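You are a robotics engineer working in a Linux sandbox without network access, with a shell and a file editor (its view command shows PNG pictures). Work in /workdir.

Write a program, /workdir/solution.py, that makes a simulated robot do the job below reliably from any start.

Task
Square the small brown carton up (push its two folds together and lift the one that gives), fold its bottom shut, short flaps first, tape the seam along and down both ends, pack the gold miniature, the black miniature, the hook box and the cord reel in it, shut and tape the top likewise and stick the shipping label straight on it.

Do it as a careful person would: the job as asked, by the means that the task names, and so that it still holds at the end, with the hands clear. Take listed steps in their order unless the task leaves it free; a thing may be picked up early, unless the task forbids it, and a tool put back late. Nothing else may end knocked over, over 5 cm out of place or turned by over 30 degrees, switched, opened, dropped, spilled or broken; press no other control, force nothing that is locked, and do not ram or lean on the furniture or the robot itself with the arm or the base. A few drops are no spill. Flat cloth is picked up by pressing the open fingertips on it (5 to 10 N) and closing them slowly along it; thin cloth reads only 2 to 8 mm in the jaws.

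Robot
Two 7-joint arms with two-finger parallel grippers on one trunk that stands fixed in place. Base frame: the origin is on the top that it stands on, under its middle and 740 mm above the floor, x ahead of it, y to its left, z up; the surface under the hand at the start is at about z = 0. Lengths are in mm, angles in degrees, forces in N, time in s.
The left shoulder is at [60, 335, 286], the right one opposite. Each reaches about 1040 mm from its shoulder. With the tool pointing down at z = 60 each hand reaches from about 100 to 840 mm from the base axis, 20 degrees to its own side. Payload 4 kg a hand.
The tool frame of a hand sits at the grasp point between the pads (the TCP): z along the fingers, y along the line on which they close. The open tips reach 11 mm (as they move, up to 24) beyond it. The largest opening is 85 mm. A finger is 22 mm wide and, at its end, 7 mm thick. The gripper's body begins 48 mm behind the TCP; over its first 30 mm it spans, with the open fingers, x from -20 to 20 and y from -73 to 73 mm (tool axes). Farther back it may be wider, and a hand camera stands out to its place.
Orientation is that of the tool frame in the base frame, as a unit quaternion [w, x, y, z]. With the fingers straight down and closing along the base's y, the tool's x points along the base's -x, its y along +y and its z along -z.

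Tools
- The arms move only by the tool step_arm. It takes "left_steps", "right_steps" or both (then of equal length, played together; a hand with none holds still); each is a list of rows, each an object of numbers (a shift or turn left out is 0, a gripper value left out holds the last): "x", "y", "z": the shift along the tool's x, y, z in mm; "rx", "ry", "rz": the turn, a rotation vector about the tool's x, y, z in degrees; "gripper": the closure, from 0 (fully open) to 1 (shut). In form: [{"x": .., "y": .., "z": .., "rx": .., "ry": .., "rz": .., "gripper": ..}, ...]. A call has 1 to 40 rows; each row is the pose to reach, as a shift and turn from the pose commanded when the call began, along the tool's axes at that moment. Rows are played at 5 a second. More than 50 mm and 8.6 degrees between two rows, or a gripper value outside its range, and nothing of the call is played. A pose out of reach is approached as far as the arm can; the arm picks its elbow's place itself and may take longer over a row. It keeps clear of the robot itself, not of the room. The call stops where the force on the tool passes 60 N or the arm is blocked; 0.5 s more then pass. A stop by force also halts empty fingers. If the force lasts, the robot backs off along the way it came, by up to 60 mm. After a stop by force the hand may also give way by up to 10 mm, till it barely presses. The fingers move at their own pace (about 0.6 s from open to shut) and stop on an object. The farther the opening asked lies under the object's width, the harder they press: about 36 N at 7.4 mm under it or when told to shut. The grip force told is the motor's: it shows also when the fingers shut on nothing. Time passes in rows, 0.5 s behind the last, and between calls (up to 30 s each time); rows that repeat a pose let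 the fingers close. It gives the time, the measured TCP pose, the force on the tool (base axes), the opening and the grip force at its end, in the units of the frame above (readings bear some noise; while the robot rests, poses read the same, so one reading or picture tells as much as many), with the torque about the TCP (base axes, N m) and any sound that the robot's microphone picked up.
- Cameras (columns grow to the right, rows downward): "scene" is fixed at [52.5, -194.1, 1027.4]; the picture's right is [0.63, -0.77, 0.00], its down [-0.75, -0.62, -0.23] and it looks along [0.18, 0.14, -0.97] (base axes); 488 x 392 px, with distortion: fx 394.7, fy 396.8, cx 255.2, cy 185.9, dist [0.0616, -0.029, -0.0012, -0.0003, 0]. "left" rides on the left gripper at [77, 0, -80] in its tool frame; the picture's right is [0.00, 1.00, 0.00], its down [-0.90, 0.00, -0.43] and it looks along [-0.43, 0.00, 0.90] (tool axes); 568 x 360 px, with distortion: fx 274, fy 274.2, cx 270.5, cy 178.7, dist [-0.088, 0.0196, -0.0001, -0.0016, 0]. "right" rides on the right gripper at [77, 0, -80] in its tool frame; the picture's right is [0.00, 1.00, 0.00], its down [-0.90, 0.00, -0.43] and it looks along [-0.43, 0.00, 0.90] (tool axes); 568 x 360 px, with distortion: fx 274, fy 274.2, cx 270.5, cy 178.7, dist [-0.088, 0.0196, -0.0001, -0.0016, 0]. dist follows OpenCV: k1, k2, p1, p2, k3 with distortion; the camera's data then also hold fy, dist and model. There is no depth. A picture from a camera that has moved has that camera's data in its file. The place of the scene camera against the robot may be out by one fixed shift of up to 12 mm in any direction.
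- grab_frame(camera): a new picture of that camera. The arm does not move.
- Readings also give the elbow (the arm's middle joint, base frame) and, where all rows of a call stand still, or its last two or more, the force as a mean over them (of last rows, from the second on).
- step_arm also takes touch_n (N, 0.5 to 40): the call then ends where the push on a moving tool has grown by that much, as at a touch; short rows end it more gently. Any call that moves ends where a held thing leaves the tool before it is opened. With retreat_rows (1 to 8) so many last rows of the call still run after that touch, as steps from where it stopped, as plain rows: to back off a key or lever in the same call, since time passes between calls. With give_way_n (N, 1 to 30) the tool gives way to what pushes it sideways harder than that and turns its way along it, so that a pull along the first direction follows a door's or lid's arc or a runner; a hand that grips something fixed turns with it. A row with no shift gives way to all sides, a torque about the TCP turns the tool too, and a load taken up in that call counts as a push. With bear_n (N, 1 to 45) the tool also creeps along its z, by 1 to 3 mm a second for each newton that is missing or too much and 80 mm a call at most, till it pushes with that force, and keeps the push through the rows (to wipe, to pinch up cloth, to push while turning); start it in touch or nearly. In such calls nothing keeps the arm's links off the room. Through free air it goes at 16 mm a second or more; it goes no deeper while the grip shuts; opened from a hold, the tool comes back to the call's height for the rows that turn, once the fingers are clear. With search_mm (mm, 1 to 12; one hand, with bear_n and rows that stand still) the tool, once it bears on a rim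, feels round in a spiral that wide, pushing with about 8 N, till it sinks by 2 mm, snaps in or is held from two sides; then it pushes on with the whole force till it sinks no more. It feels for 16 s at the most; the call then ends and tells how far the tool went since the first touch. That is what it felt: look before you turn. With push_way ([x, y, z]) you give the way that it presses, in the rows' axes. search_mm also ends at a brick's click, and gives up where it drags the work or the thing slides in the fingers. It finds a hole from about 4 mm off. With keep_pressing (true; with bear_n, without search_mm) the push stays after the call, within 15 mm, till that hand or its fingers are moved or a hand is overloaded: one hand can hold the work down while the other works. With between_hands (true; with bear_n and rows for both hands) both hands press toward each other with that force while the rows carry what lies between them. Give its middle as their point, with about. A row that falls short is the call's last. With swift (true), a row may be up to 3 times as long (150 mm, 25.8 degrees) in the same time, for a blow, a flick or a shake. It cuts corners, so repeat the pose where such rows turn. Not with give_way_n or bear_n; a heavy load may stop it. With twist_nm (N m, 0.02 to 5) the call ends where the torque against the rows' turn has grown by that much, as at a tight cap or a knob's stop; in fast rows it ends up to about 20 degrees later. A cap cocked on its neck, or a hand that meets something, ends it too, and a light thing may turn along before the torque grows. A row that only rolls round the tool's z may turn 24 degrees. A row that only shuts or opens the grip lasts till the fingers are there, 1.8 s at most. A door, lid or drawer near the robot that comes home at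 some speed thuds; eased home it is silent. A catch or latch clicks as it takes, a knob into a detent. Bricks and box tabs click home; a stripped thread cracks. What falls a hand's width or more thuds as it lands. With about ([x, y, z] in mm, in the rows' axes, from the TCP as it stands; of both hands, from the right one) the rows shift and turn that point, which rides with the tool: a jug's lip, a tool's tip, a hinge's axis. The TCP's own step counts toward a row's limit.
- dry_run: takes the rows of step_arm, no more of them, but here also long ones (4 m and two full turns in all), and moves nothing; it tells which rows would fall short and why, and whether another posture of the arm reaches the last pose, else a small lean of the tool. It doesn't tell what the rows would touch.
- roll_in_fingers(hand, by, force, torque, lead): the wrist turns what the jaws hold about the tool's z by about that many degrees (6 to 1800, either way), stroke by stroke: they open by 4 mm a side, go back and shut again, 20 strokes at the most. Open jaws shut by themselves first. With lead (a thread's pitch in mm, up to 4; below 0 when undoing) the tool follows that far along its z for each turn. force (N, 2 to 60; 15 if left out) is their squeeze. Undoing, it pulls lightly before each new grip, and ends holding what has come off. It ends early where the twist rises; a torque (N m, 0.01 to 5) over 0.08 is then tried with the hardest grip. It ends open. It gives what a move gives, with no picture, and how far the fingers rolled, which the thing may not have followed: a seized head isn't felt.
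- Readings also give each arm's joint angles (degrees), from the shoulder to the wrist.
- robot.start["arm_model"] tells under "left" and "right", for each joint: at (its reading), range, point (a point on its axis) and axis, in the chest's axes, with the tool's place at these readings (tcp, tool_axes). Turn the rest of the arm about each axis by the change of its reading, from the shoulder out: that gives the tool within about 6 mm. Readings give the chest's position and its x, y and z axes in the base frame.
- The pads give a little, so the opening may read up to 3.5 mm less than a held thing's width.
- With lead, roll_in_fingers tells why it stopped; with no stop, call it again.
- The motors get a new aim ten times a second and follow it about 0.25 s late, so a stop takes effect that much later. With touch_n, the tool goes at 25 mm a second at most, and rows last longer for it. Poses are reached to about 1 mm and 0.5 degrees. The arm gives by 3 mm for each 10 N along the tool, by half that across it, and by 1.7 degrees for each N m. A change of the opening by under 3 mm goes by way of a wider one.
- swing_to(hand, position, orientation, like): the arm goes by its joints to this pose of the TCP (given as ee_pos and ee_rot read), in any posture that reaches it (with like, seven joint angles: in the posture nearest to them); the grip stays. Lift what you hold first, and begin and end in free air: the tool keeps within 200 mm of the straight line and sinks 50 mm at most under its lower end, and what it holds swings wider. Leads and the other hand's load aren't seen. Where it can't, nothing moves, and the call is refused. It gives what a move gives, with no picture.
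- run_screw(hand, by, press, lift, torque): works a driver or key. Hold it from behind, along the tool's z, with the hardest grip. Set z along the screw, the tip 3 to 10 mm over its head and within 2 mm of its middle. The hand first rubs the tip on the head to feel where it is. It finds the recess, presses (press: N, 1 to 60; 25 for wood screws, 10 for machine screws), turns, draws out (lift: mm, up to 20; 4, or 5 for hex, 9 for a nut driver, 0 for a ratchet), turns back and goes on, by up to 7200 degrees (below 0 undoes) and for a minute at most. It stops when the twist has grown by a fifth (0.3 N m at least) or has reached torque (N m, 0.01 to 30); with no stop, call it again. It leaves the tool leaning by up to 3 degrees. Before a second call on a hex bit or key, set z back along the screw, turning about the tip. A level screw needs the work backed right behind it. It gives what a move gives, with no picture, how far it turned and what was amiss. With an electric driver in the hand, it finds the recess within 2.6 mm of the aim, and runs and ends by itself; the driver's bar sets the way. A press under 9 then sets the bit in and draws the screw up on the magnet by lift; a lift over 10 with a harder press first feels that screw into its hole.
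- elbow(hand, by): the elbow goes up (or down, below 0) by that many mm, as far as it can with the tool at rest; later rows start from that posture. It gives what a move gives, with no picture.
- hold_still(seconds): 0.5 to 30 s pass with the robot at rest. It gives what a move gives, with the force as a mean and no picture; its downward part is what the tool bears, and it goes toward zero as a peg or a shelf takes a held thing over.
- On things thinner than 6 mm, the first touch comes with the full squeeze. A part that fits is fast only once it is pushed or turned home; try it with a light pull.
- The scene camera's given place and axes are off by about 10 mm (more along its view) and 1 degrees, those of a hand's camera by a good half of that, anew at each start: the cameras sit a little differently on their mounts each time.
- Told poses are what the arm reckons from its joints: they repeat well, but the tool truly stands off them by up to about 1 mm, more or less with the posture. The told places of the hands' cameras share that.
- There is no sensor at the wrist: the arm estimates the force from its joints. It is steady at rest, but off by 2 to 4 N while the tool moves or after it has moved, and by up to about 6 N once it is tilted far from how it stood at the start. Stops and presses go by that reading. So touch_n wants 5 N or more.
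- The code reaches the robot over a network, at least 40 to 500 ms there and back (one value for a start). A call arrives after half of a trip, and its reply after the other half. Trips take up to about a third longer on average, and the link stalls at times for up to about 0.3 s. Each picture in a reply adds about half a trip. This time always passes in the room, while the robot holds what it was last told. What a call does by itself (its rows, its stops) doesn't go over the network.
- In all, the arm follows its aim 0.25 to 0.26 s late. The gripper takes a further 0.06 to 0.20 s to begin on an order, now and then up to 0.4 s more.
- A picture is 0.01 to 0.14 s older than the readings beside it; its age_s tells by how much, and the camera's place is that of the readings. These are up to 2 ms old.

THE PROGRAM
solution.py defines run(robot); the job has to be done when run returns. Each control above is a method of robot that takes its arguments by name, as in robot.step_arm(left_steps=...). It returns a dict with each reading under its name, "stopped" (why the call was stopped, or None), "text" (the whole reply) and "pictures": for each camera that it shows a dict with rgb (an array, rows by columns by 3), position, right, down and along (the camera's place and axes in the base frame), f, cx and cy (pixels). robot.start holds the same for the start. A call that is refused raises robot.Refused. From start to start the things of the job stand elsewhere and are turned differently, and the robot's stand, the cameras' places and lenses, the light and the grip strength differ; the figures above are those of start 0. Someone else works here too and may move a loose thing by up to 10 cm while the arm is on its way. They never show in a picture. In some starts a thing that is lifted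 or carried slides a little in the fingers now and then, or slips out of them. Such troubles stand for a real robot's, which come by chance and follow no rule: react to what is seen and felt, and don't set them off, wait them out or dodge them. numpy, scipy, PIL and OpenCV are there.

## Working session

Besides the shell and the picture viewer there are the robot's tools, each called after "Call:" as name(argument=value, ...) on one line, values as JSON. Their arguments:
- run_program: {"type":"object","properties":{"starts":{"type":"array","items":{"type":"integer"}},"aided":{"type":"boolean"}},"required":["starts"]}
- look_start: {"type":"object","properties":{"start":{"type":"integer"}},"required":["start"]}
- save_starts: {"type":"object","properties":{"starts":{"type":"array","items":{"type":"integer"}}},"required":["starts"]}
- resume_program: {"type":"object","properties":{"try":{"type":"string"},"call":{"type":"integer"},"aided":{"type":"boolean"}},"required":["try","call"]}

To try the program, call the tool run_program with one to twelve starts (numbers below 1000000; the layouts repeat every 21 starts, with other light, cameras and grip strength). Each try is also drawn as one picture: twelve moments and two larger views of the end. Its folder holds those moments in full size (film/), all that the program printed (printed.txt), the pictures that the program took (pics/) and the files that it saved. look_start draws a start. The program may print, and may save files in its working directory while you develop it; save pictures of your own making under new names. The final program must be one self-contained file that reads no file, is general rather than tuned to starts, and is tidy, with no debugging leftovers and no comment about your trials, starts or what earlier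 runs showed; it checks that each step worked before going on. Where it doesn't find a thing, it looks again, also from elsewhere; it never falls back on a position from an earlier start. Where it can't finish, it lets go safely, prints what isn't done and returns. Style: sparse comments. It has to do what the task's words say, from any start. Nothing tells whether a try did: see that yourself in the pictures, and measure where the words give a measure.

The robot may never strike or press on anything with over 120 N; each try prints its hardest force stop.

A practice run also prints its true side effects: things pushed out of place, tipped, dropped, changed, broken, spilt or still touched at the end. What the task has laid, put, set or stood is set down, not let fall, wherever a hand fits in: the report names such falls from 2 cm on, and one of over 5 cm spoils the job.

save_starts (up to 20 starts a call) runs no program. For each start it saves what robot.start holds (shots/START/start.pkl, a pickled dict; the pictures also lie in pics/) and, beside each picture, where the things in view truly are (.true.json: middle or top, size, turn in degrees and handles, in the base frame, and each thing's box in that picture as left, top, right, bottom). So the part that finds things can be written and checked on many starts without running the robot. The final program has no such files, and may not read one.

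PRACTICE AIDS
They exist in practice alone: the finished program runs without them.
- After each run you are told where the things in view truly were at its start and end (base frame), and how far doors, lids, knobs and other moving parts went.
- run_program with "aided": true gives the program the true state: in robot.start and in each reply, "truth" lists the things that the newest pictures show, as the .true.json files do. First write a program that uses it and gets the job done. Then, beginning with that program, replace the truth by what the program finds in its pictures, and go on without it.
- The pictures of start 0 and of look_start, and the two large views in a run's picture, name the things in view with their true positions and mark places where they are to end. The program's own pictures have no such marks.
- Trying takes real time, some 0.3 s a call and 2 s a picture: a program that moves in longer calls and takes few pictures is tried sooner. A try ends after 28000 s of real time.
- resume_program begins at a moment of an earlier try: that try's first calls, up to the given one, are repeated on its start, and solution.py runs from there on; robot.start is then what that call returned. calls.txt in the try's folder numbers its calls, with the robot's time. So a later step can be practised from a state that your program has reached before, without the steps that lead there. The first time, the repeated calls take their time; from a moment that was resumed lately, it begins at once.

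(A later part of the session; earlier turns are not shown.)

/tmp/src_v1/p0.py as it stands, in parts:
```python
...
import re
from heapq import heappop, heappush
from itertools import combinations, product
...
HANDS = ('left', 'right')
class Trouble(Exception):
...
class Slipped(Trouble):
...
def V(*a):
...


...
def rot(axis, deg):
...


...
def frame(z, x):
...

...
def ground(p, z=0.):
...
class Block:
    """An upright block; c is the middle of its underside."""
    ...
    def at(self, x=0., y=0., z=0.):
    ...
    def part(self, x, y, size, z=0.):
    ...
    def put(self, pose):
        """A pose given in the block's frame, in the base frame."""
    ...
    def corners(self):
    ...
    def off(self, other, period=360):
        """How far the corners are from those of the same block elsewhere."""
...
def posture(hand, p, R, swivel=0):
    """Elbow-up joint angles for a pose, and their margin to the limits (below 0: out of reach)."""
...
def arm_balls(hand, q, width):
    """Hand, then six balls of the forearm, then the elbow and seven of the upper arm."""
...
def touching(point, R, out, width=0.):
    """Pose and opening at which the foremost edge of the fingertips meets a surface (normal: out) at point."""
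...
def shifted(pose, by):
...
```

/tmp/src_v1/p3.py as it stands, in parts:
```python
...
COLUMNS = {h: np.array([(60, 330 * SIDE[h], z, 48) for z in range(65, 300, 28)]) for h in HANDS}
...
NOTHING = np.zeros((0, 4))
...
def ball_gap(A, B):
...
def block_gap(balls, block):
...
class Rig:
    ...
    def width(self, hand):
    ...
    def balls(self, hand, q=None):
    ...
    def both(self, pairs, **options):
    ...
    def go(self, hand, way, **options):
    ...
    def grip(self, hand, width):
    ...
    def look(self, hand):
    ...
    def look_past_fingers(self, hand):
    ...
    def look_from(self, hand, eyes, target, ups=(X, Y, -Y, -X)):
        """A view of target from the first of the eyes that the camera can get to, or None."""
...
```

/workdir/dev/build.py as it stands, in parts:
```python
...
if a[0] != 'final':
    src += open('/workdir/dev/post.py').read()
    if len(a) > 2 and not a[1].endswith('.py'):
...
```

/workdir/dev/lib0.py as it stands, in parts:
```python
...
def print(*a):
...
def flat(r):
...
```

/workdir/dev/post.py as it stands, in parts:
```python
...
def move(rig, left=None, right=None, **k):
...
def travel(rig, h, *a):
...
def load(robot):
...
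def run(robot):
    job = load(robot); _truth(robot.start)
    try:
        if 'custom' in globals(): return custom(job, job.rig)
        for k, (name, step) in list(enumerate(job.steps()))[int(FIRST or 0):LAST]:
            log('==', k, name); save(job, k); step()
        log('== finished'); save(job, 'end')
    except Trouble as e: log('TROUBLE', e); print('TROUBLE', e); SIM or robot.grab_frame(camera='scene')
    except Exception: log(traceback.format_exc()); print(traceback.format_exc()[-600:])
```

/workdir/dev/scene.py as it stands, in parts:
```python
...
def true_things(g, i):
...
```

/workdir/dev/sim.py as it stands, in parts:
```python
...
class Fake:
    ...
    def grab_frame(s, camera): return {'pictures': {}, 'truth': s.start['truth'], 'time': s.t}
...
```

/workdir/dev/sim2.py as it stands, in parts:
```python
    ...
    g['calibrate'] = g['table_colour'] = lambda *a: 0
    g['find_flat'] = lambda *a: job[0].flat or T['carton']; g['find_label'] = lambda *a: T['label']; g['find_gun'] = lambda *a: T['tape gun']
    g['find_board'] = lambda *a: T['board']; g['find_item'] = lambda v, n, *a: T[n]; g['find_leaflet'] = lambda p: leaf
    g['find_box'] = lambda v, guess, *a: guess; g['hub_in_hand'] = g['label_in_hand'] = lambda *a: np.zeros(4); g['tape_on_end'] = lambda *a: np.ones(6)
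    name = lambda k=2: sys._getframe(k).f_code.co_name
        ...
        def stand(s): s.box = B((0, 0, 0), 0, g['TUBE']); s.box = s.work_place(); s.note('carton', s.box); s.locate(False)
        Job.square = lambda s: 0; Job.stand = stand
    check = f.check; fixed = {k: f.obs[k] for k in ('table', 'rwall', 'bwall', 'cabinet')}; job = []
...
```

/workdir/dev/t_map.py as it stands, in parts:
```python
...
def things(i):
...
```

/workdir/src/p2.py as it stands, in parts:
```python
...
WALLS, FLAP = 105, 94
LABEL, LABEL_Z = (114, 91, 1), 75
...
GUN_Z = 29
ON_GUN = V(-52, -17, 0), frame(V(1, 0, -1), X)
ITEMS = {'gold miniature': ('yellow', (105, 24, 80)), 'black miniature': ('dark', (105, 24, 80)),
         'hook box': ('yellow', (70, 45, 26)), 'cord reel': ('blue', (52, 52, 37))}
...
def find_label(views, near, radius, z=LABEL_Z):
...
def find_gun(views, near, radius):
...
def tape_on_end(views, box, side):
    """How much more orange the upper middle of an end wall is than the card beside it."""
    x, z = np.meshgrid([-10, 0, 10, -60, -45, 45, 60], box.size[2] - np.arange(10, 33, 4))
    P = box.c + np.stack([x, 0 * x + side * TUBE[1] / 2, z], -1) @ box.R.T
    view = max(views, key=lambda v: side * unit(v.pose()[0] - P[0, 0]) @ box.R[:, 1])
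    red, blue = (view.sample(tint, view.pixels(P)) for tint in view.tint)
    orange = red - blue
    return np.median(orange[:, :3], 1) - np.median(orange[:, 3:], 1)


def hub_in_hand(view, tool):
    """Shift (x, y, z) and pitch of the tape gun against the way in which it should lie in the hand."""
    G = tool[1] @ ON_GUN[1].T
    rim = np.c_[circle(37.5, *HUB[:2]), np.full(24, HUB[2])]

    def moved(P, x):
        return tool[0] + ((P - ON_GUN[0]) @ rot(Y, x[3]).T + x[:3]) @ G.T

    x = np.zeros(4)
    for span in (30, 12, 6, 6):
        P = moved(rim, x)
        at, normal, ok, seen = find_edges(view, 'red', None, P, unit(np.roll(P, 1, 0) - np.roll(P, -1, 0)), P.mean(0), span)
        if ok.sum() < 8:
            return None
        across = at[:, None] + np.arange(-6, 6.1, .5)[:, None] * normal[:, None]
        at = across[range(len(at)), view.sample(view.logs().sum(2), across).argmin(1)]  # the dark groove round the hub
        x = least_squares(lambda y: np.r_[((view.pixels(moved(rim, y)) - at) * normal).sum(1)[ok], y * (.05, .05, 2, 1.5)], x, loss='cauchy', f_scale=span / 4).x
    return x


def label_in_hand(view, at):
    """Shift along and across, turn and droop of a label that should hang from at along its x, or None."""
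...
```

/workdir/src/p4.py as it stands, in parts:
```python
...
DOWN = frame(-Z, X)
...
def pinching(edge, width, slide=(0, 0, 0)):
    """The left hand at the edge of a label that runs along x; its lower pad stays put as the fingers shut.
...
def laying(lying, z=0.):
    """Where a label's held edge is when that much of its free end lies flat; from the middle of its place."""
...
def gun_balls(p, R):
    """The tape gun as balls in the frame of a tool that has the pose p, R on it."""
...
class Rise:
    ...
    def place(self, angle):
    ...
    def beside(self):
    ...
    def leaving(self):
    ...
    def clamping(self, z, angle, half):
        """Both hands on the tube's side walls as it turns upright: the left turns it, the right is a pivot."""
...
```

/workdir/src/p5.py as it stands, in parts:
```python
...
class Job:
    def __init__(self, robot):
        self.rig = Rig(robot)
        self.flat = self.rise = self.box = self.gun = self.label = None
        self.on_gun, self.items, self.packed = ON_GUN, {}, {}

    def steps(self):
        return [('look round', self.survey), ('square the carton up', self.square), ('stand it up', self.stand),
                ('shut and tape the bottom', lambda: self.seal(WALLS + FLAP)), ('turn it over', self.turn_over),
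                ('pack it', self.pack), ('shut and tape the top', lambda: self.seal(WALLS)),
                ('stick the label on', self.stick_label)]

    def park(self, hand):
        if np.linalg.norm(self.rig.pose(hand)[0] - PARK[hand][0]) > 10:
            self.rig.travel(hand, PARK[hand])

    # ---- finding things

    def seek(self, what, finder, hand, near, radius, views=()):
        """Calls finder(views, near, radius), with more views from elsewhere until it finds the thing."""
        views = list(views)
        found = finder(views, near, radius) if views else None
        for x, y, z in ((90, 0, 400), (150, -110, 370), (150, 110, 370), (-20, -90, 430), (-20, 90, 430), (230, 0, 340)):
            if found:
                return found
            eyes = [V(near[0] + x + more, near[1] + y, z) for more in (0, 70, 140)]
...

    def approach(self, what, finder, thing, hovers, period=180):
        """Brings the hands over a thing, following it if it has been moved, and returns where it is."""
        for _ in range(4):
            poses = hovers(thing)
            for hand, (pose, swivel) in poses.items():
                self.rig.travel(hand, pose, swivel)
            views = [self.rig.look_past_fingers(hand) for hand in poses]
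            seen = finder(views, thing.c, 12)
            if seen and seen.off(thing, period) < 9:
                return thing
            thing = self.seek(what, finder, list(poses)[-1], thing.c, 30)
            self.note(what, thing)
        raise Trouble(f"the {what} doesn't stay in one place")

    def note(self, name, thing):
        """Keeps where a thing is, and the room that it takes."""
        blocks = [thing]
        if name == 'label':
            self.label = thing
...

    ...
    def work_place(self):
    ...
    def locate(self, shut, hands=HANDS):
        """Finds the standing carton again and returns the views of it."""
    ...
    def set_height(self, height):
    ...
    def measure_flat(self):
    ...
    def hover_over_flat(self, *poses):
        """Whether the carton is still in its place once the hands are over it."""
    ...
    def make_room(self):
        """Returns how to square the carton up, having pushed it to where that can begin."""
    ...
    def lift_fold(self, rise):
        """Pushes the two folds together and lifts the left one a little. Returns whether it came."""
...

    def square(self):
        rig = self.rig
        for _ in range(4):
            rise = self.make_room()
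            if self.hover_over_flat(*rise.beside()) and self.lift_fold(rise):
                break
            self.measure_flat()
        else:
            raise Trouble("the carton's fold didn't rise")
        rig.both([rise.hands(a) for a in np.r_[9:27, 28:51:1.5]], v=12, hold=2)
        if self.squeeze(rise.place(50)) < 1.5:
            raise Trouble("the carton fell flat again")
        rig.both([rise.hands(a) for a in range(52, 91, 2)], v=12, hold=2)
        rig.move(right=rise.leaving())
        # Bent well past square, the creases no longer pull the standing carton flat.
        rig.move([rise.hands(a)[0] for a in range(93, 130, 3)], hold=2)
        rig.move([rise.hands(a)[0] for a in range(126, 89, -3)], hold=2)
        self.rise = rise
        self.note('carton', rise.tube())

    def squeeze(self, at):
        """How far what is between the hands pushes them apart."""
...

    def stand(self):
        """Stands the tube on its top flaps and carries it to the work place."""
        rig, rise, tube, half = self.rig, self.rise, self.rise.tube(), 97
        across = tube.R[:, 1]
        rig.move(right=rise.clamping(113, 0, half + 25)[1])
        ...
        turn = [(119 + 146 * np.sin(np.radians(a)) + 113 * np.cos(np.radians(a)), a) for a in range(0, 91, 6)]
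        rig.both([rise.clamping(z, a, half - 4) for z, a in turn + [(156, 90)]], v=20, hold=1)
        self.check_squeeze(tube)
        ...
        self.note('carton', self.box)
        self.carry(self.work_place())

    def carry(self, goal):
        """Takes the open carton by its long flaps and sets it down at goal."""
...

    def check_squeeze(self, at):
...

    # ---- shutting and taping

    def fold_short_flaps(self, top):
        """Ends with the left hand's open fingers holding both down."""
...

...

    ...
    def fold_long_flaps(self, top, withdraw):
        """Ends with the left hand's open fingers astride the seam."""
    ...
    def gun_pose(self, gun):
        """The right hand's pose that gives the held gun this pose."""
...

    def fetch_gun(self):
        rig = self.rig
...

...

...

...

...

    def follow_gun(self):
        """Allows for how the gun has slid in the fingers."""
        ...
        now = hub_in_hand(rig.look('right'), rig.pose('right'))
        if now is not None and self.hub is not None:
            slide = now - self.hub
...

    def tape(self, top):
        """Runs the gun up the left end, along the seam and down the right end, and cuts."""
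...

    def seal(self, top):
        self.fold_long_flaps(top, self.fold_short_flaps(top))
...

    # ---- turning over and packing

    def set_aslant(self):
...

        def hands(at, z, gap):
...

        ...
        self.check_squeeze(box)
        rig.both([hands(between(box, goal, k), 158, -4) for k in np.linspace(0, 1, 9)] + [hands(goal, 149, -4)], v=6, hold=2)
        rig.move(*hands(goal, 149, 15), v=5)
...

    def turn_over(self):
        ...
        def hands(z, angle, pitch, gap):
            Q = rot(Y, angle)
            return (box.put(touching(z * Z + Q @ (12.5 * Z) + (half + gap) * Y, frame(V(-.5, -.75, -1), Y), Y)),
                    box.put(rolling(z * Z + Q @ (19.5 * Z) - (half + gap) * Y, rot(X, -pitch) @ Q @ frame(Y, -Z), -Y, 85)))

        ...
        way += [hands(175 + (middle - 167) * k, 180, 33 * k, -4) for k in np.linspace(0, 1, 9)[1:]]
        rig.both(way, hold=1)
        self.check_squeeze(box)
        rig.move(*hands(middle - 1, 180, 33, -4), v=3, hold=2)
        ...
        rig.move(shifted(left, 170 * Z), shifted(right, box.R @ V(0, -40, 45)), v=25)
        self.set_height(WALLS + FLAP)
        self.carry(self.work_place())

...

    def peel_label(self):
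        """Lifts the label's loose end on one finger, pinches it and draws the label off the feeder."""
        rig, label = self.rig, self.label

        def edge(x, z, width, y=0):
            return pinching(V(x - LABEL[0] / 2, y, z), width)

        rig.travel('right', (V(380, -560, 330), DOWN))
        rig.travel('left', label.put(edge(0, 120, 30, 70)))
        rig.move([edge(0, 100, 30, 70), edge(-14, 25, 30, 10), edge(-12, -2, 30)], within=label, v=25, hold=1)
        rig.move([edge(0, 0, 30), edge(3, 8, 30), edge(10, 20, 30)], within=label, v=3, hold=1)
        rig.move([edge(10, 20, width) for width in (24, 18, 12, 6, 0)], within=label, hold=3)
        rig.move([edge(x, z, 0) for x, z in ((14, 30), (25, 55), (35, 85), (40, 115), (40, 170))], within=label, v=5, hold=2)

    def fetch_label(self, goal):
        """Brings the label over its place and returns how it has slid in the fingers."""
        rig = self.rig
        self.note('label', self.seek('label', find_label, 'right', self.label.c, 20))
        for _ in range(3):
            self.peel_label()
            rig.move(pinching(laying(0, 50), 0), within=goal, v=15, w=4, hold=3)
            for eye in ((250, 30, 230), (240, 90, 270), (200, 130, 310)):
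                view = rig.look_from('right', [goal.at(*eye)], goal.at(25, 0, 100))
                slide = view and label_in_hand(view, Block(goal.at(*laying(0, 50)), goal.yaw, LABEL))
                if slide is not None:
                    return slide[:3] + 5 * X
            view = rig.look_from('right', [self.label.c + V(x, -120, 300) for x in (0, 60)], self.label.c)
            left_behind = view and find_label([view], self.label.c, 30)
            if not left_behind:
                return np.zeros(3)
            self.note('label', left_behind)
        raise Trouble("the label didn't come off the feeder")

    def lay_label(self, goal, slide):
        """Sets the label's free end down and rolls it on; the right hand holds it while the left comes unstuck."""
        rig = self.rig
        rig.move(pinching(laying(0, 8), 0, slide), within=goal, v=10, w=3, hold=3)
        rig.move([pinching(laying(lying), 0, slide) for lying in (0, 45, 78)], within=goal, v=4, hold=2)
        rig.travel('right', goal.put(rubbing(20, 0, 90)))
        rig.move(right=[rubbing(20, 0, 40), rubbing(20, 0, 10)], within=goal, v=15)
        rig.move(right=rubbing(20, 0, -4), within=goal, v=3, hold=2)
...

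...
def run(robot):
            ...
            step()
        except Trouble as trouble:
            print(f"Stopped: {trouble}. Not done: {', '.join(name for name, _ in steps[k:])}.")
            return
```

View /workdir/m0.png

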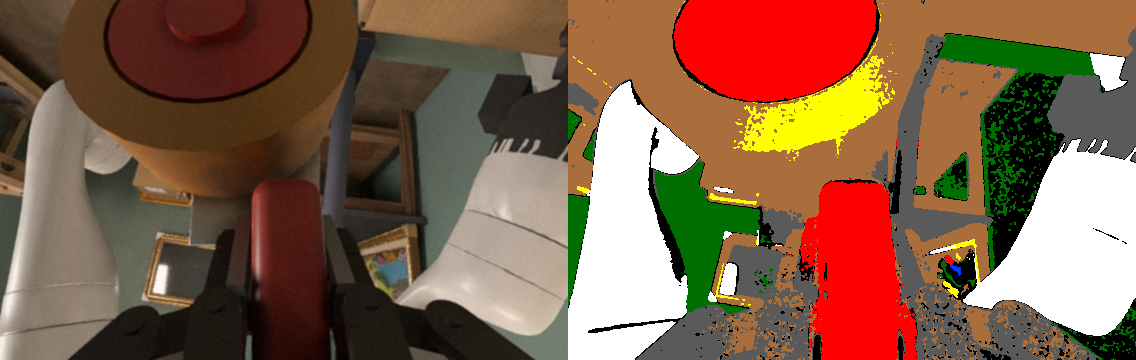

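```bash
cd /workdir; cp -r src /tmp/src_v2; python3 - <<'E'
p='/workdir/src/p5.py'; s=open(p).read()
def rep(a,b,n=1):
    global s
    assert s.count(a)>=1, a
    s=s.replace(a,b) if n==0 else s.replace(a,b,n)
def between(a,b,new):
    global s
    i=s.index(a); j=s.index(b,i); s=s[:i]+new+s[j:]
rep("""        self.flat = self.rise = self.box = self.gun = self.label = None
""","""        self.flat = self.box = self.gun = self.hub = self.label = None
""")
rep("""('square the carton up', self.square), ('stand it up', self.stand),
""","""('square the carton up', self.square_up), ('set it ready', self.bring),
""")
rep("""    # ---- finding things
""","""    def draw_back(self, hands=HANDS):
        rig = self.rig
        for hand in hands:
            p, R = rig.aim[hand]
            back = p - 50 * R[:, 2]
            if p[2] < 270:
                rig.go(hand, [(back, R), (ground(back, max(back[2], 270)), R)], v=20)

    def set_down(self, hands):
        rig = self.rig
        drop = min(rig.aim[h][0][2] for h in hands)
        rig.move(**{h: shifted(rig.aim[h], -drop * Z) for h in hands}, v=5, touch_n=8)

    def move_carton(self, way, **options):
        try:
            self.rig.both(way, **options)
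        except Trouble:
            self.set_down(HANDS)
            raise

    def give_up(self):
        rig = self.rig
        for hand in HANDS:
            with suppress(Trouble):
                if len(rig.load[hand]):
                    self.set_down([hand])
            rig.load[hand] = NOTHING
            with suppress(Trouble):
                rig.grip(hand, min(rig.width(hand) + 20, 85))
                self.draw_back([hand])

    # ---- finding things
""")
between("    def square(self):","    def squeeze(self, at):",'''    def square(self):
        rig = self.rig
        for _ in range(4):
            rise = self.make_room()
            if self.hover_over_flat(*rise.beside()) and self.lift_fold(rise):
                break
            self.measure_flat()
        else:
            raise Trouble("the carton's fold didn't rise")
        rig.both([rise.hands(a) for a in np.r_[9:27, 28:51:1.5]], v=12, hold=2)
        self.check_squeeze(rise.place(50), 1.5)
        rig.both([rise.hands(a) for a in range(52, 91, 2)], v=12, hold=2)
        rig.move(right=rise.leaving())
        # Bent well past square, the creases no longer pull the standing carton flat.
        rig.move([rise.hands(a)[0] for a in range(93, 130, 3)], hold=2)
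        rig.move([rise.hands(a)[0] for a in range(126, 89, -3)], hold=2)
        return rise

''')
rep('''    def stand(self):
        """Stands the tube on its top flaps and carries it to the work place."""
        rig, rise, tube, half = self.rig, self.rise, self.rise.tube(), 97
''','''    def check_squeeze(self, at, least=2):
        if self.squeeze(at) < least:
            raise Slipped("the carton isn't between the hands")

    def stand(self, rise):
        """Stands the tube on its top flaps."""
        rig, tube, half = self.rig, rise.tube(), 97
''')
rep("rig.both([rise.clamping(z, a, half - 4)","self.move_carton([rise.clamping(z, a, half - 4)")
between("        self.carry(self.work_place())\n\n    def carry","    # ---- shutting and taping",'''
    def square_up(self):
        for _ in range(3):
            try:
                return self.stand(self.square())
            except Slipped as slip:
                print(slip)
                self.draw_back()
                self.measure_flat()
        raise Trouble("the carton kept falling flat")

    def carry(self, goal):
        """Takes the open carton by its long flaps and sets it down at goal. Returns whether it caught them."""
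        rig, box = self.rig, self.box

        def on_flaps(at, z, width):
            return [at.put((V(95 * s, 0, box.size[2] - 11 + z), frame(-Z, -s * Y), width)) for s in (1, -1)]

        for hand, pose in zip(HANDS, on_flaps(box, 65, 68)):
            rig.travel(hand, pose)
        rig.move(*on_flaps(box, 65, 68), hold=1)
        caught = rig.move(*on_flaps(box, 0, 68), v=10, touch_n=12)
        if caught:
            rig.move(*on_flaps(box, 0, 0), hold=3)
            caught = min(rig.width(h) for h in HANDS) >= 1
        if caught:
            way = [on_flaps(between(box, goal, k), 15, 0) for k in np.linspace(0, 1, 15)]
            self.move_carton(way + [on_flaps(goal, 0, 0)], v=10, hold=2)
            self.box = goal
        rig.move(*[rig.aim[h] + (42,) for h in HANDS], hold=2)
        rig.move(*on_flaps(self.box, 65, 42), v=25)
        self.note('carton', self.box)
        return caught

    def bring(self):
        """Brings the open carton to the work place."""
        for _ in range(3):
            goal = self.work_place()
            caught = self.carry(goal)
            self.locate(False)
            if caught and self.box.off(goal) < 22:
                return
        raise Trouble("the carton couldn't be carried by its flaps")

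''')
between("    def fetch_gun(self):","    def follow_gun(self):",'''    def over_gun(self, gun, z):
        return self.gun_pose((gun.at(z=GUN_Z + z), gun.R))

    def within_reach(self, gun):
        """The gun as the shutting fingers will turn it, if the wrist has to keep farther from the shoulder."""
        turned = [Block(gun.at(*ON_GUN[0]) - rot(Z, gun.yaw + turn) @ ON_GUN[0], gun.yaw + turn, gun.size) for turn in range(0, 25, 3)]
        return max(turned, key=lambda at: min([posture('right', *self.over_gun(at, z), -35)[1] for z in (0, 40, 160)] + [4]))

    def grasp_gun(self):
        """Takes the gun by its handle, without lifting it, and returns where it lies."""
        rig = self.rig
        self.on_gun = ON_GUN
        self.park('right')
        for _ in range(4):
            rig.travel('right', self.over_gun(self.within_reach(self.gun), 160), -35)
            seen = find_gun([rig.look_past_fingers('right')], self.gun.c, 12)
            if seen and seen.off(self.gun) < 9:
                gun = self.within_reach(self.gun)
                rig.move(right=self.over_gun(gun, 55) + (55,), v=25)
                if rig.move(right=self.over_gun(gun, 0), v=5, touch_n=12) and 17 < rig.grip('right', 0) < 27:
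                    self.hub = hub_in_hand(rig.look('right'), rig.pose('right'))
                    if self.hub is not None and np.abs(self.hub).max() < 9:
                        rig.load['right'] = gun_balls(*ON_GUN)
                        del rig.things['tape gun']
                        return gun
                rig.grip('right', 55)
                rig.move(right=self.over_gun(gun, 160), v=25)
            self.note('tape gun', self.seek('tape gun', find_gun, 'right', self.gun.c, 30))
        raise Trouble("the tape gun's handle wasn't caught")

    def stow_gun(self, home):
        rig = self.rig
        self.park('right')
        rig.travel('right', self.over_gun(home, 160), -35)
        self.follow_gun()
        rig.move(right=self.over_gun(home, 15), v=25)
        rig.move(right=self.over_gun(home, -1), v=3, hold=2)
        rig.load['right'] = NOTHING
        rig.grip('right', 55)
        rig.move(right=self.over_gun(home, 160), v=25)
        self.note('tape gun', home)
        self.park('right')

''')
rep("if now is not None and self.hub is not None:","if now is not None:")
between("    def seal(self, top):","    # ---- turning over",'''    def use_gun(self, top):
        """Fetches the gun, tapes and puts it back. If it slips out, it is picked up again."""
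        rig, home, taped = self.rig, None, False
        for _ in range(3):
            lying = self.grasp_gun()
            home = home or lying
            try:
                rig.move(right=self.over_gun(lying, 160), v=25)
                if not taped:
                    self.park('right')
                    self.tape(top)
                    taped = True
                return self.stow_gun(home)
            except Slipped as slip:
                print(slip)
                rig.load['right'], near = NOTHING, ground(rig.pose('right')[0])
                self.draw_back(['right'])
                self.note('tape gun', self.seek('tape gun', find_gun, 'right', near, 200))
            except Trouble:
                with suppress(Trouble):
                    self.draw_back()
                    self.park('left')
                    self.stow_gun(home)
                raise
        raise Trouble('the tape gun kept slipping out')

    def seal(self, top):
        withdraw = self.fold_short_flaps(top)
        for _ in range(2):
            self.fold_long_flaps(top, withdraw)
            self.locate(True, ['right'])
            self.use_gun(top)
            views = self.locate(True)
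            if min(tape_on_end(views, self.box, side) for side in (1, -1)) > .06:
                return
            withdraw = None
        raise Trouble("the tape doesn't run down both ends")

''')
rep("rig.both([hands(between(box, goal, k), 158, -4)","self.move_carton([hands(between(box, goal, k), 158, -4)")
rep("        rig.both(way, hold=1)\n","        self.move_carton(way, hold=1)\n")
rep("""        self.set_height(WALLS + FLAP)
        self.carry(self.work_place())""","""        self.bring()""")
between("    def approach(self","    def note(self","")
between("    def peel_label(self):","    def lay_label(self",'''    def peel_label(self):
        """Lifts the label's loose end on one finger, pinches it and draws the label off the feeder.

        Returns how the label lies in the fingers, or None if the hand met something."""
        rig, label = self.rig, self.label
        rig.travel('right', (V(380, -560, 330), DOWN))
        right_arm = np.vstack([rig.balls('right'), COLUMNS['right']])

        def room(turn):
            pose = label.put(pinching(V(-12 - LABEL[0] / 2, 0, -2), 30, (0, 0, turn)))
            arm = arm_balls('left', posture('left', *pose[:2])[0], 30)
            return min(ball_gap(arm, right_arm) - 37, block_gap(arm, self.box), 3) - .1 * abs(turn)

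        lie = V(0, 0, max(range(-9, 19, 3), key=room))

        def edge(x, z, width, y=0):
            return pinching(V(x - LABEL[0] / 2, y, z), width, lie)

        rig.travel('left', label.put(edge(0, 120, 30, 70)))
        rig.move([edge(0, 100, 30, 70), edge(-14, 40, 30, 15)], within=label, v=25)
        if not rig.move([edge(-14, 25, 30, 10), edge(-12, -2, 30)], within=label, v=5, hold=1, touch_n=12):
            rig.move([edge(-14, 40, 30, 15), edge(0, 120, 30, 70)], within=label, v=25)
            return None
        rig.move([edge(0, 0, 30), edge(3, 8, 30), edge(10, 20, 30)], within=label, v=3, hold=1)
        rig.move([edge(10, 20, width) for width in (24, 18, 12, 6, 0)], within=label, hold=3)
        rig.move([edge(x, z, 0) for x, z in ((14, 30), (25, 55), (35, 85), (40, 115), (40, 170))], within=label, v=5, hold=2)
        return lie

    def fetch_label(self, goal):
        """Brings the label over its place and returns how it lies in the fingers."""
        rig = self.rig
        for _ in range(4):
            self.note('label', self.seek('label', find_label, 'right', self.label.c, 20))
            lie = self.peel_label()
            if lie is not None:
                rig.move(pinching(laying(0, 50), 0, lie), within=goal, v=15, w=4, hold=3)
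                for eye in ((250, 30, 230), (240, 90, 270), (200, 130, 310)):
                    view = rig.look_from('right', [goal.at(*eye)], goal.at(25, 0, 100))
                    slide = view and label_in_hand(view, Block(goal.at(*laying(0, 50)), goal.yaw, LABEL))
                    if slide is not None:
                        return lie + slide[:3] + 5 * X
                view = rig.look_from('right', [self.label.c + V(x, -120, 300) for x in (0, 60)], self.label.c)
                if view and not find_label([view], self.label.c, 120):
                    return lie
            self.park('left')
        raise Trouble("the label didn't come off the feeder")

''')
between("        except Trouble as trouble:\n            print(f\"Stopped","            return\n" ,'''        except Exception as trouble:
            print(f"Stopped: {trouble}. Not done: {', '.join(name for name, _ in steps[k:])}.")
            job.give_up()
''')
open(p,'w').write(s)
p='/workdir/src/p2.py'; s=open(p).read()
rep("""    G = tool[1] @ ON_GUN[1].T
""","""    view.hidden[:] = 0
    G = tool[1] @ ON_GUN[1].T
""")
rep("return np.median(orange[:, :3], 1) - np.median(orange[:, 3:], 1)","return np.median(orange[:, :3]) - np.median(orange[:, 3:])")
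open(p,'w').write(s)
p='/workdir/src/p0.py'; s=open(p).read()
rep("from heapq","from contextlib import suppress\nfrom heapq")
open(p,'w').write(s)
p='/workdir/dev/post.py'; s=open(p).read()
rep("SIM or robot.grab_frame(camera='scene')","SIM or robot.grab_frame(camera='scene'); job.give_up()")
open(p,'w').write(s)
p='/workdir/dev/sim2.py'; s=open(p).read()
rep("lambda *a: np.ones(6)","lambda *a: 1")
rep("g['find_gun'] = lambda *a: T['tape gun']","g['find_gun'] = lambda *a: job[0].gun or T['tape gun']")
rep("Job.square = lambda s: 0; Job.stand = stand","Job.square_up = lambda s: 0; Job.bring0 = Job.bring; Job.bring = lambda s: stand(s) if s.box is None else s.bring0()")
open(p,'w').write(s)
E
tail -15 src/p5.py; python3 dev/build.py dev; cat dev/simall.sh; cat dev/scene.py | head -30; time bash dev/simall.sh 0 3 4 10 11 14 6 17
```

```text
        views = self.locate(True, ['right'])
        if not find_label(views, goal.c, 30, WALLS + 1):
            raise Trouble("the label wasn't seen on the carton")


def run(robot):
    job = Job(robot)
    steps = job.steps()
    for k, (_, step) in enumerate(steps):
        try:
            step()
        except Exception as trouble:
            print(f"Stopped: {trouble}. Not done: {', '.join(name for name, _ in steps[k:])}.")
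            job.give_up()
            return
#!/bin/bash
cd /workdir; L=${@:-$(seq 0 19)}
for i in $L; do echo $i; done | xargs -P 2 -I{} sh -c 'Q=1 OMP_NUM_THREADS=1 python3 dev/sim2.py {} > /tmp/out{}.txt 2>&1'
for i in $L; do cat /tmp/out$i.txt | tail -4 | cut -c1-420; done
"""true layouts as the program's things"""
import sys; sys.path.insert(0, '/workdir/dev')
from lay import layout, carton
GUNS = {1: (182, -507, 0), 6: (212, -526, -2), 0: (138, -496, 6), 10: (200, -533, 1), 14: (203, -459, 2), 3: (146, -528, -5), 7: (125, -512, 0), 5: (130, -481, 5)}
def true_things(g, i):
    L = layout(i); B = g['Block']; wrap = g['wrap']; np = g['np']
    flat = B((*carton(L)[0], 0), carton(L)[1] + 90, g['FLAT'])
    if i in GUNS: x, y, yaw = GUNS[i]
    elif np.linalg.norm(flat.c[:2] - (115, -166)) < 2: x, y, yaw = GUNS[5]
    else:
        x, y, yaw = 130, -440, 0
        while B((x, y, 0), yaw, (307, 125, 58)).gap(flat) < 28: y -= 1
    if 'order board' not in L:
        a, h = L['gold miniature'], L['hook box']; c = np.array(a['centre']) * .484 + np.array(h['centre']) * .516
        L['order board'] = dict(centre=list(c), yaw=a['yaw'])
    blk = lambda n, z, size, dy=0: B((*L[n]['centre'][:2], z), wrap(L[n]['yaw'] + dy), size)
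    T = {'carton': flat, 'label': blk('shipping label', 75, g['LABEL'], 90), 'tape gun': B((x, y, 0), yaw, (307, 125, 58)), 'board': blk('order board', 0, g['BOARD'])}
    T.update({n: blk(n, 11, s) for n, (_, s) in g['ITEMS'].items()})
    return T, [blk('carton leaflet', 0, (0, 0, 0), 90).part(13 * n, 0, (192 - 26 * n, 440, 45), 45 * n) for n in range(6)]
0 1051s cpu 38  [146. -151.9 -13.8] [196.9 -128.8 -27.1] 9.8 square1249:r.q4=2 stand1270:r.q4=3 fold_long_flaps1381:r.q6=3 view_box*1151*:r.q6=3 tape1482:r.q6=-1 park*1045*:r.q6=-1 turn_over1561:l.q4=2 move_carton1062:r.q6=3 pack_one1640:r.q4=3 tape*1462*:r.q6=0 tape1482:r.finger/label=2
3 1030s cpu 37  [106.2 -199.4 -4.1] [184.1 -160.3 -20.1] 5.5 square1249:r.q4=2 stand1277:l.knuckle/gold miniature=1 fold_long_flaps1381:r.q6=3 view_box*1151*:r.q6=3 tape*1462*:r.q6=2 tape1482:r.q6=-1 park*1045*:r.q6=-1 turn_over1561:l.q4=2 move_carton1062:r.q6=3 carry*1307*:r.q7=1 pack_one1640:r.q4=3
4 1029s cpu 31  [146.4 -179.9 -0.] [185.2 -154.3 -20.1] 9.1 lift_fold1224:l.q4=2 square1249:r.q4=3 stand1270:r.q4=3 view_box*1151*:r.q6=2 fold_long_flaps1381:r.q6=2 tape1482:r.q6=-1 park*1045*:r.q6=-1 turn_over1561:l.q4=2 move_carton1062:r.q6=3 carry*1307*:r.q7=1
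10 1023s cpu 21  [148.9 -188.8 -11.7] [204.3 -180.9 -27.4] 14.0 square1249:r.q4=3 view_box*1151*:l.q6=1 fold_long_flaps1381:r.q6=3 view_box*1151*:r.q6=3 tape1482:r.q6=-1 park*1045*:r.q6=-1 turn_over1561:l.q4=2 move_carton1062:r.q6=3 pack_one1640:r.q4=3
11 1053s cpu 33  [179.5 -123.4 -16.7] [187.2 -152.6 -29.3] 3.0 lift_fold1224:l.q4=2 lift_fold1221:r.knuckle/tape gun=6 lift_fold1224:l.camera/gold miniature=3 square1249:r.q4=3 stand1270:r.q4=3 stand1277:l.knuckle/gold miniature=1 fold_long_flaps1381:r.q6=3 view_box*1151*:r.q6=3 grasp_gun1407:r.q4=4 tape1482:r.q6=-1 park*1045*:r.q6=-1 turn_over1561:l.q4=2 move_carton1062:r.q6=3
14 1019s cpu 32  [143.1 -128.9 -7.9] [240.6 -113.8 -15.3] 2.7 lift_fold1224:l.q4=1 square1252:r.q4=2 square1251:r.knuckle/label=5 stand1277:l.knuckle/black miniature=4 fold_long_flaps1378:l.wrist/mast=-1 fold_long_flaps1381:r.q6=3 view_box*1151*:r.q6=3 tape1482:r.q6=1 park*1045*:r.q6=1 turn_over1572:l.q4=0 move_carton1062:l.q4=2 carry*1307*:r.q6=1 tape1482:r.finger/label=5
6 1011s cpu 21  [160.3 -184. -16.5] [198.2 -150.1 -28.6] 14.4 square1252:r.q4=3 stand1270:r.q4=3 fold_long_flaps1381:r.q6=3 view_box*1151*:r.q6=3 tape1482:r.q6=-1 park*1045*:r.q6=-1 turn_over1561:l.q4=2 move_carton1062:r.q6=3 carry*1307*:r.q7=1
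17 1026s cpu 22  [151.3 -127.4 -9.9] [194.5 -121.6 -31.9] 13.0 lift_fold1224:l.q4=2 square1251:r.q4=3 stand1270:r.q4=3 carry*1307*:l.q6=3 fold_long_flaps1381:r.q6=3 view_box*1151*:r.q6=3 tape1482:r.q6=-1 park*1045*:r.q6=-1 turn_over1561:l.q4=2 move_carton1062:r.q6=3 carry*1307*:r.q7=1
real	2m3.700s
user	3m56.447s
sys	0m0.506s
```

```bash
cd /workdir; sed -n '1561p;1572p' solution.py; sed -i 's/frame(V(-.5, -.75, -1), Y), Y)),/frame(V(-.75, -.78, -1), Y), Y)),/' src/p5.py; python3 dev/build.py dev; SKIP=1 LAST=5 bash dev/simall.sh 14 3 | tr ' ' '\n' | grep -i "turn_over\|move_carton\|s$" | tr '\n' ' '
```

```text
        rig.move(*hands(middle, 0, 35, 25), v=25)
        rig.move(left, right, v=4)
410s 412s move_carton1062:r.q6=3 turn_over1572:l.knuckle/gold 
```

```bash
cd /workdir; cat /tmp/out3.txt /tmp/out14.txt | cut -c1-400; cat > /tmp/a6.py <<'E'
exec(open('/workdir/dev/pic.py').read())
from scene import true_things
g=globals()
for lean in ((-.55,-.45),(-.5,-.75),(-.62,-.72),(-.62,-.78),(-.75,-.78)):
    out=[]
    for i in (0,1,2,3,4,5,6,7,10,11,14,15,17):
        T,_=true_things(g,i); feeder=T['label'].part(30,0,(110,116,75),-75).corners()
        box=Block((262,np.clip(feeder[:,1].max()+138,-100,-45),0),15,(197,228,199)); gs=[];ms=[]
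        for z,gap in ((112,25),(112,-4),(87+3,-4),(87+3,15),(112+110,25),(190,-4)):
            p,R,_=box.put(touching(z*Z+(114+gap)*Y,frame(V(*lean,-1),Y),Y)); q,m=posture('left',p,R); A=arm_balls('left',q,0)
            gs.append(min(block_gap(A,T[n]) for n in ITEMS)); ms.append(m)
        out.append(f'{i}:{min(gs):.0f}/{min(ms):.0f}')
    print(lean,*out)
E
python3 /tmp/a6.py
```

```text
3 412s cpu 6 fold_long_flaps1381:r.q6=3 view_box*1151*:r.q6=3 tape1482:r.q6=-1 park*1045*:r.q6=-1 move_carton1062:r.q6=3 turn_over1572:l.knuckle/gold miniature=6 carry*1307*:r.q7=1 carry*1307*:r.q6=2
14 410s cpu 6 fold_long_flaps1381:r.q6=3 view_box*1151*:r.q6=3 tape1482:r.q6=1 park*1045*:r.q6=1 carry*1307*:r.q6=0
(-0.55, -0.45) 0:89/14 1:102/14 2:45/14 3:28/14 4:53/14 5:24/14 6:56/14 7:43/14 10:38/14 11:22/14 14:33/11 15:20/14 17:82/14
(-0.5, -0.75) 0:61/2 1:89/2 2:43/2 3:18/2 4:51/2 5:20/2 6:46/2 7:36/2 10:18/2 11:15/2 14:21/0 15:12/2 17:66/2
(-0.62, -0.72) 0:65/7 1:86/7 2:37/7 3:16/7 4:51/7 5:16/7 6:44/7 7:31/7 10:21/7 11:14/7 14:19/5 15:11/7 17:67/7
(-0.62, -0.78) 0:60/5 1:83/5 2:37/5 3:14/5 4:51/5 5:14/5 6:41/5 7:29/5 10:17/5 11:13/5 14:16/4 15:10/5 17:64/5
(-0.75, -0.78) 0:62/9 1:79/9 2:30/9 3:9/9 4:51/9 5:9/9 6:39/9 7:24/9 10:15/9 11:9/9 14:13/8 15:9/9 17:63/9
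```

```bash
cd /workdir; sed -i 's/frame(V(-.75, -.78, -1), Y), Y)),/frame(V(-.64, -.74, -1), Y), Y)),/' src/p5.py; python3 dev/build.py dev; python3 -m pyflakes solution.py 2>/dev/null | head
```

```text
(no output)
```

Call:
run_program(starts=[42,43,45,46,49,52,53,56,59,51,55,58], aided=true)

```text
start 42: the program ran to its end; ended at 1220 s after 429 calls; force stops 0; side effects: none; picture: runs/066_start42/film.png
truly, at the start (base frame, mm): gold miniature middle [44.0, 195.0, 51.0], turned 89.0 degrees; small brown carton inside top [88.0, -98.0, 99.0], turned -98.0 degrees; black miniature middle [109.0, 194.0, 51.0], turned 89.0 degrees; hook box middle [257.0, 192.0, 24.0], turned 89.0 degrees; cord reel middle [178.0, 193.0, 30.0], turned 89.0 degrees; shipping label middle [313.0, -312.0, 75.0], turned -86.0 degrees; carton leaflet middle [583.0, -137.0, 133.0], turned -88.0 degrees; label feeder middle [338.0, -310.0, 38.0], turned -86.0 degrees; blue team shirt middle [654.0, 221.0, 31.0], its own corners (two of the hem, then the upper outer ends) [[686.0, 232.0, 9.0], [660.0, 239.0, 1.0], [596.0, 307.0, 1.0], [681.0, 121.0, 2.0]], the middle of its top edge [610.0, 204.0, 2.0], 21% lying open; small brown carton back top flap middle [205.0, -306.0, 12.0], turned to 0.0 degrees (shut 90.0, open 0.0); small brown carton left top flap middle [229.0, -102.0, 9.0], turned to 0.0 degrees (shut 90.0, open 0.0); small brown carton front top flap middle [230.0, -117.0, 2.0], turned to 0.0 degrees (shut 90.0, open 0.0); order board middle [154.0, 194.0, 6.0], turned 89.0 degrees
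truly, at the end (base frame, mm): small brown carton middle [130.0, -97.0, 52.0], turned 87.0 degrees; shipping label middle [178.0, -100.0, 105.0], turned 177.0 degrees; small brown carton left top flap middle [223.0, -162.0, 99.0], turned to 89.8 degrees (shut 90.0, open 0.0); small brown carton left wall middle [222.0, -210.0, 52.0], turned to 88.0 degrees (shut 90.0, open 0.0); small brown carton back top flap middle [276.0, -97.0, 103.0], turned to 89.9 degrees (shut 90.0, open 0.0); small brown carton front top flap middle [178.0, -99.0, 103.0], turned to 90.1 degrees (shut 90.0, open 0.0); label feeder middle [338.0, -310.0, 38.0], turned -86.0 degrees; small brown carton back wall middle [324.0, -99.0, 52.0], turned to 92.0 degrees (shut 90.0, open 0.0); small brown carton right top flap middle [231.0, -35.0, 99.0], turned to 89.8 degrees (shut 90.0, open 0.0); red tape gun middle [137.0, -496.0, 29.0], turned 6.0 degrees; small brown carton right wall middle [232.0, 14.0, 52.0], turned to 88.0 degrees (shut 90.0, open 0.0); carton leaflet middle [583.0, -137.0, 133.0], turned -88.0 degrees; order board middle [154.0, 194.0, 6.0], turned 89.0 degrees
truly, parts that move: small brown carton back top flap turns from 90 (shut) to 0 (open) degrees: 0 at the start, -5.4 to 90.2 on the way, 89.9 at the end; small brown carton left top flap turns from 90 (shut) to 0 (open) degrees: 0 at the start, 0 to 94.1 on the way, 89.8 at the end; small brown carton front top flap turns from 90 (shut) to 0 (open) degrees: 0 at the start, -0.3 to 90.2 on the way, 90.1 at the end; small brown carton back wall turns from 90 (shut) to 0 (open) degrees: 178 at the start, 47.6 to 178 on the way, 92 at the end; small brown carton back bottom flap turns from 90 (shut) to 0 (open) degrees: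 0 at the start, -1.5 to 90.2 on the way, 90 at the end; small brown carton left wall turns from 90 (shut) to 0 (open) degrees: 2 at the start, 2 to 132.4 on the way, 88 at the end; small brown carton left bottom flap turns from 90 (shut) to 0 (open) degrees: 0 at the start, 0 to 94.2 on the way, 89.8 at the end; small brown carton front bottom flap turns from 90 (shut) to 0 (open) degrees: 0 at the start, -4.8 to 90.2 on the way, 90 at the end

start 43: the program ran to its end; ended at 1168 s after 418 calls; force stops 0; side effects: none; picture: runs/066_start43/film.png
truly, at the start (base frame, mm): gold miniature middle [495.0, 265.0, 51.0], turned -71.0 degrees; small brown carton inside top [119.0, -57.0, 99.0], turned -99.0 degrees; black miniature middle [433.0, 243.0, 51.0], turned -71.0 degrees; hook box middle [294.0, 194.0, 24.0], turned -71.0 degrees; cord reel middle [368.0, 220.0, 30.0], turned -71.0 degrees; shipping label middle [323.0, -316.0, 75.0], turned -99.0 degrees; carton leaflet middle [578.0, -120.0, 133.0], turned -85.0 degrees; order board middle [391.0, 228.0, 6.0], turned -71.0 degrees; label feeder middle [349.0, -320.0, 38.0], turned -99.0 degrees; blue team shirt middle [654.0, 221.0, 31.0], its own corners (two of the hem, then the upper outer ends) [[686.0, 232.0, 9.0], [660.0, 239.0, 1.0], [596.0, 307.0, 1.0], [681.0, 121.0, 2.0]], the middle of its top edge [610.0, 204.0, 2.0], 21% lying open; small brown carton left top flap middle [260.0, -64.0, 9.0], turned to 0.0 degrees (shut 90.0, open 0.0); small brown carton front top flap middle [261.0, -80.0, 2.0], turned to 0.0 degrees (shut 90.0, open 0.0); small brown carton back top flap middle [231.0, -267.0, 12.0], turned to 0.0 degrees (shut 90.0, open 0.0)
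truly, at the end (base frame, mm): small brown carton middle [131.0, -98.0, 52.0], turned 89.0 degrees; shipping label middle [180.0, -101.0, 105.0], turned 179.0 degrees; small brown carton left top flap middle [226.0, -162.0, 99.0], turned to 89.8 degrees (shut 90.0, open 0.0); small brown carton left wall middle [226.0, -210.0, 52.0], turned to 89.0 degrees (shut 90.0, open 0.0); small brown carton back top flap middle [277.0, -98.0, 103.0], turned to 90.0 degrees (shut 90.0, open 0.0); small brown carton front top flap middle [179.0, -99.0, 103.0], turned to 90.1 degrees (shut 90.0, open 0.0); label feeder middle [349.0, -320.0, 38.0], turned -99.0 degrees; small brown carton back wall middle [325.0, -99.0, 52.0], turned to 91.0 degrees (shut 90.0, open 0.0); small brown carton right top flap middle [230.0, -35.0, 99.0], turned to 89.8 degrees (shut 90.0, open 0.0); red tape gun middle [179.0, -500.0, 29.0], turned 6.0 degrees; small brown carton right wall middle [230.0, 13.0, 52.0], turned to 89.0 degrees (shut 90.0, open 0.0); order board middle [391.0, 228.0, 6.0], turned -71.0 degrees; carton leaflet middle [578.0, -120.0, 133.0], turned -85.0 degrees
truly, parts that move: small brown carton left top flap turns from 90 (shut) to 0 (open) degrees: 0 at the start, 0 to 93.8 on the way, 89.8 at the end; small brown carton front top flap turns from 90 (shut) to 0 (open) degrees: 0 at the start, -0.2 to 90.2 on the way, 90.1 at the end; small brown carton back top flap turns from 90 (shut) to 0 (open) degrees: 0 at the start, -4 to 90.2 on the way, 90 at the end; small brown carton back wall turns from 90 (shut) to 0 (open) degrees: 178 at the start, 45.7 to 178 on the way, 91 at the end; small brown carton back bottom flap turns from 90 (shut) to 0 (open) degrees: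 0 at the start, -1.1 to 90.2 on the way, 90 at the end; small brown carton left wall turns from 90 (shut) to 0 (open) degrees: 2 at the start, 2 to 134.3 on the way, 89 at the end; small brown carton left bottom flap turns from 90 (shut) to 0 (open) degrees: 0 at the start, 0 to 93.9 on the way, 89.8 at the end; small brown carton front bottom flap turns from 90 (shut) to 0 (open) degrees: 0 at the start, -4.6 to 90.2 on the way, 90 at the end
the load slipped out of the right hand

start 45: the program ran to its end; ended at 1221 s after 423 calls; force stops 0; side effects: none; picture: runs/066_start45/film.png
truly, at the start (base frame, mm): small brown carton middle [164.0, -89.0, 2.0], turned -121.0 degrees; gold miniature middle [233.0, 102.0, 51.0], turned -180.0 degrees; small brown carton inside top [126.0, -66.0, 99.0], turned -121.0 degrees; black miniature middle [232.0, 167.0, 51.0], turned -180.0 degrees; hook box middle [231.0, 315.0, 24.0], turned -180.0 degrees; cord reel middle [232.0, 236.0, 30.0], turned -180.0 degrees; shipping label middle [323.0, -329.0, 75.0], turned -88.0 degrees; carton leaflet middle [575.0, -177.0, 133.0], turned -82.0 degrees; label feeder middle [349.0, -328.0, 38.0], turned -88.0 degrees; small brown carton left top flap middle [253.0, -125.0, 9.0], turned to 0.0 degrees (shut 90.0, open 0.0); small brown carton front top flap middle [249.0, -140.0, 2.0], turned to 0.0 degrees (shut 90.0, open 0.0); small brown carton left wall middle [172.0, -76.0, 9.0], turned to 2.0 degrees (shut 90.0, open 0.0); order board middle [232.0, 212.0, 6.0], turned -180.0 degrees; blue team shirt middle [654.0, 221.0, 31.0], its own corners (two of the hem, then the upper outer ends) [[686.0, 232.0, 9.0], [660.0, 239.0, 1.0], [596.0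, 307.0, 1.0], [681.0, 121.0, 2.0]], the middle of its top edge [610.0, 204.0, 2.0], 21% lying open; small brown carton back top flap middle [151.0, -303.0, 12.0], turned to 0.0 degrees (shut 90.0, open 0.0)
truly, at the end (base frame, mm): small brown carton middle [138.0, -96.0, 52.0], turned 88.0 degrees; shipping label middle [188.0, -99.0, 105.0], turned 178.0 degrees; small brown carton left top flap middle [232.0, -160.0, 99.0], turned to 89.8 degrees (shut 90.0, open 0.0); small brown carton left wall middle [231.0, -208.0, 52.0], turned to 88.5 degrees (shut 90.0, open 0.0); small brown carton back top flap middle [284.0, -96.0, 103.0], turned to 90.0 degrees (shut 90.0, open 0.0); small brown carton front top flap middle [186.0, -97.0, 103.0], turned to 90.1 degrees (shut 90.0, open 0.0); label feeder middle [349.0, -328.0, 38.0], turned -88.0 degrees; small brown carton back wall middle [332.0, -97.0, 52.0], turned to 91.5 degrees (shut 90.0, open 0.0); small brown carton right top flap middle [238.0, -33.0, 99.0], turned to 89.8 degrees (shut 90.0, open 0.0); small brown carton right wall middle [239.0, 15.0, 52.0], turned to 88.5 degrees (shut 90.0, open 0.0); carton leaflet middle [575.0, -177.0, 133.0], turned -82.0 degrees; red tape gun middle [145.0, -526.0, 29.0], turned -6.0 degrees; order board middle [232.0, 212.0, 6.0], turned -180.0 degrees
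truly, parts that move: small brown carton left top flap turns from 90 (shut) to 0 (open) degrees: 0 at the start, -0.4 to 93.9 on the way, 89.8 at the end; small brown carton front top flap turns from 90 (shut) to 0 (open) degrees: 0 at the start, -0.2 to 90.2 on the way, 90.1 at the end; small brown carton left wall turns from 90 (shut) to 0 (open) degrees: 2 at the start, 2 to 133.7 on the way, 88.5 at the end; small brown carton back top flap turns from 90 (shut) to 0 (open) degrees: 0 at the start, -4.8 to 90.2 on the way, 90 at the end; small brown carton back wall turns from 90 (shut) to 0 (open) degrees: 178 at the start, 46.3 to 178 on the way, 91.5 at the end; small brown carton left bottom flap turns from 90 (shut) to 0 (open) degrees: 0 at the start, 0 to 94.4 on the way, 89.8 at the end; small brown carton front bottom flap turns from 90 (shut) to 0 (open) degrees: 0 at the start, -5 to 90.2 on the way, 90 at the end; small brown carton right top flap turns from 90 (shut) to 0 (open) degrees: -0 at the start, -0.7 to 94.6 on the way, 89.8 at the end
the load slipped out of the right hand

start 46: the program ran to its end; ended at 1044 s after 391 calls; force stops 0; side effects: none; picture: runs/066_start46/film.png
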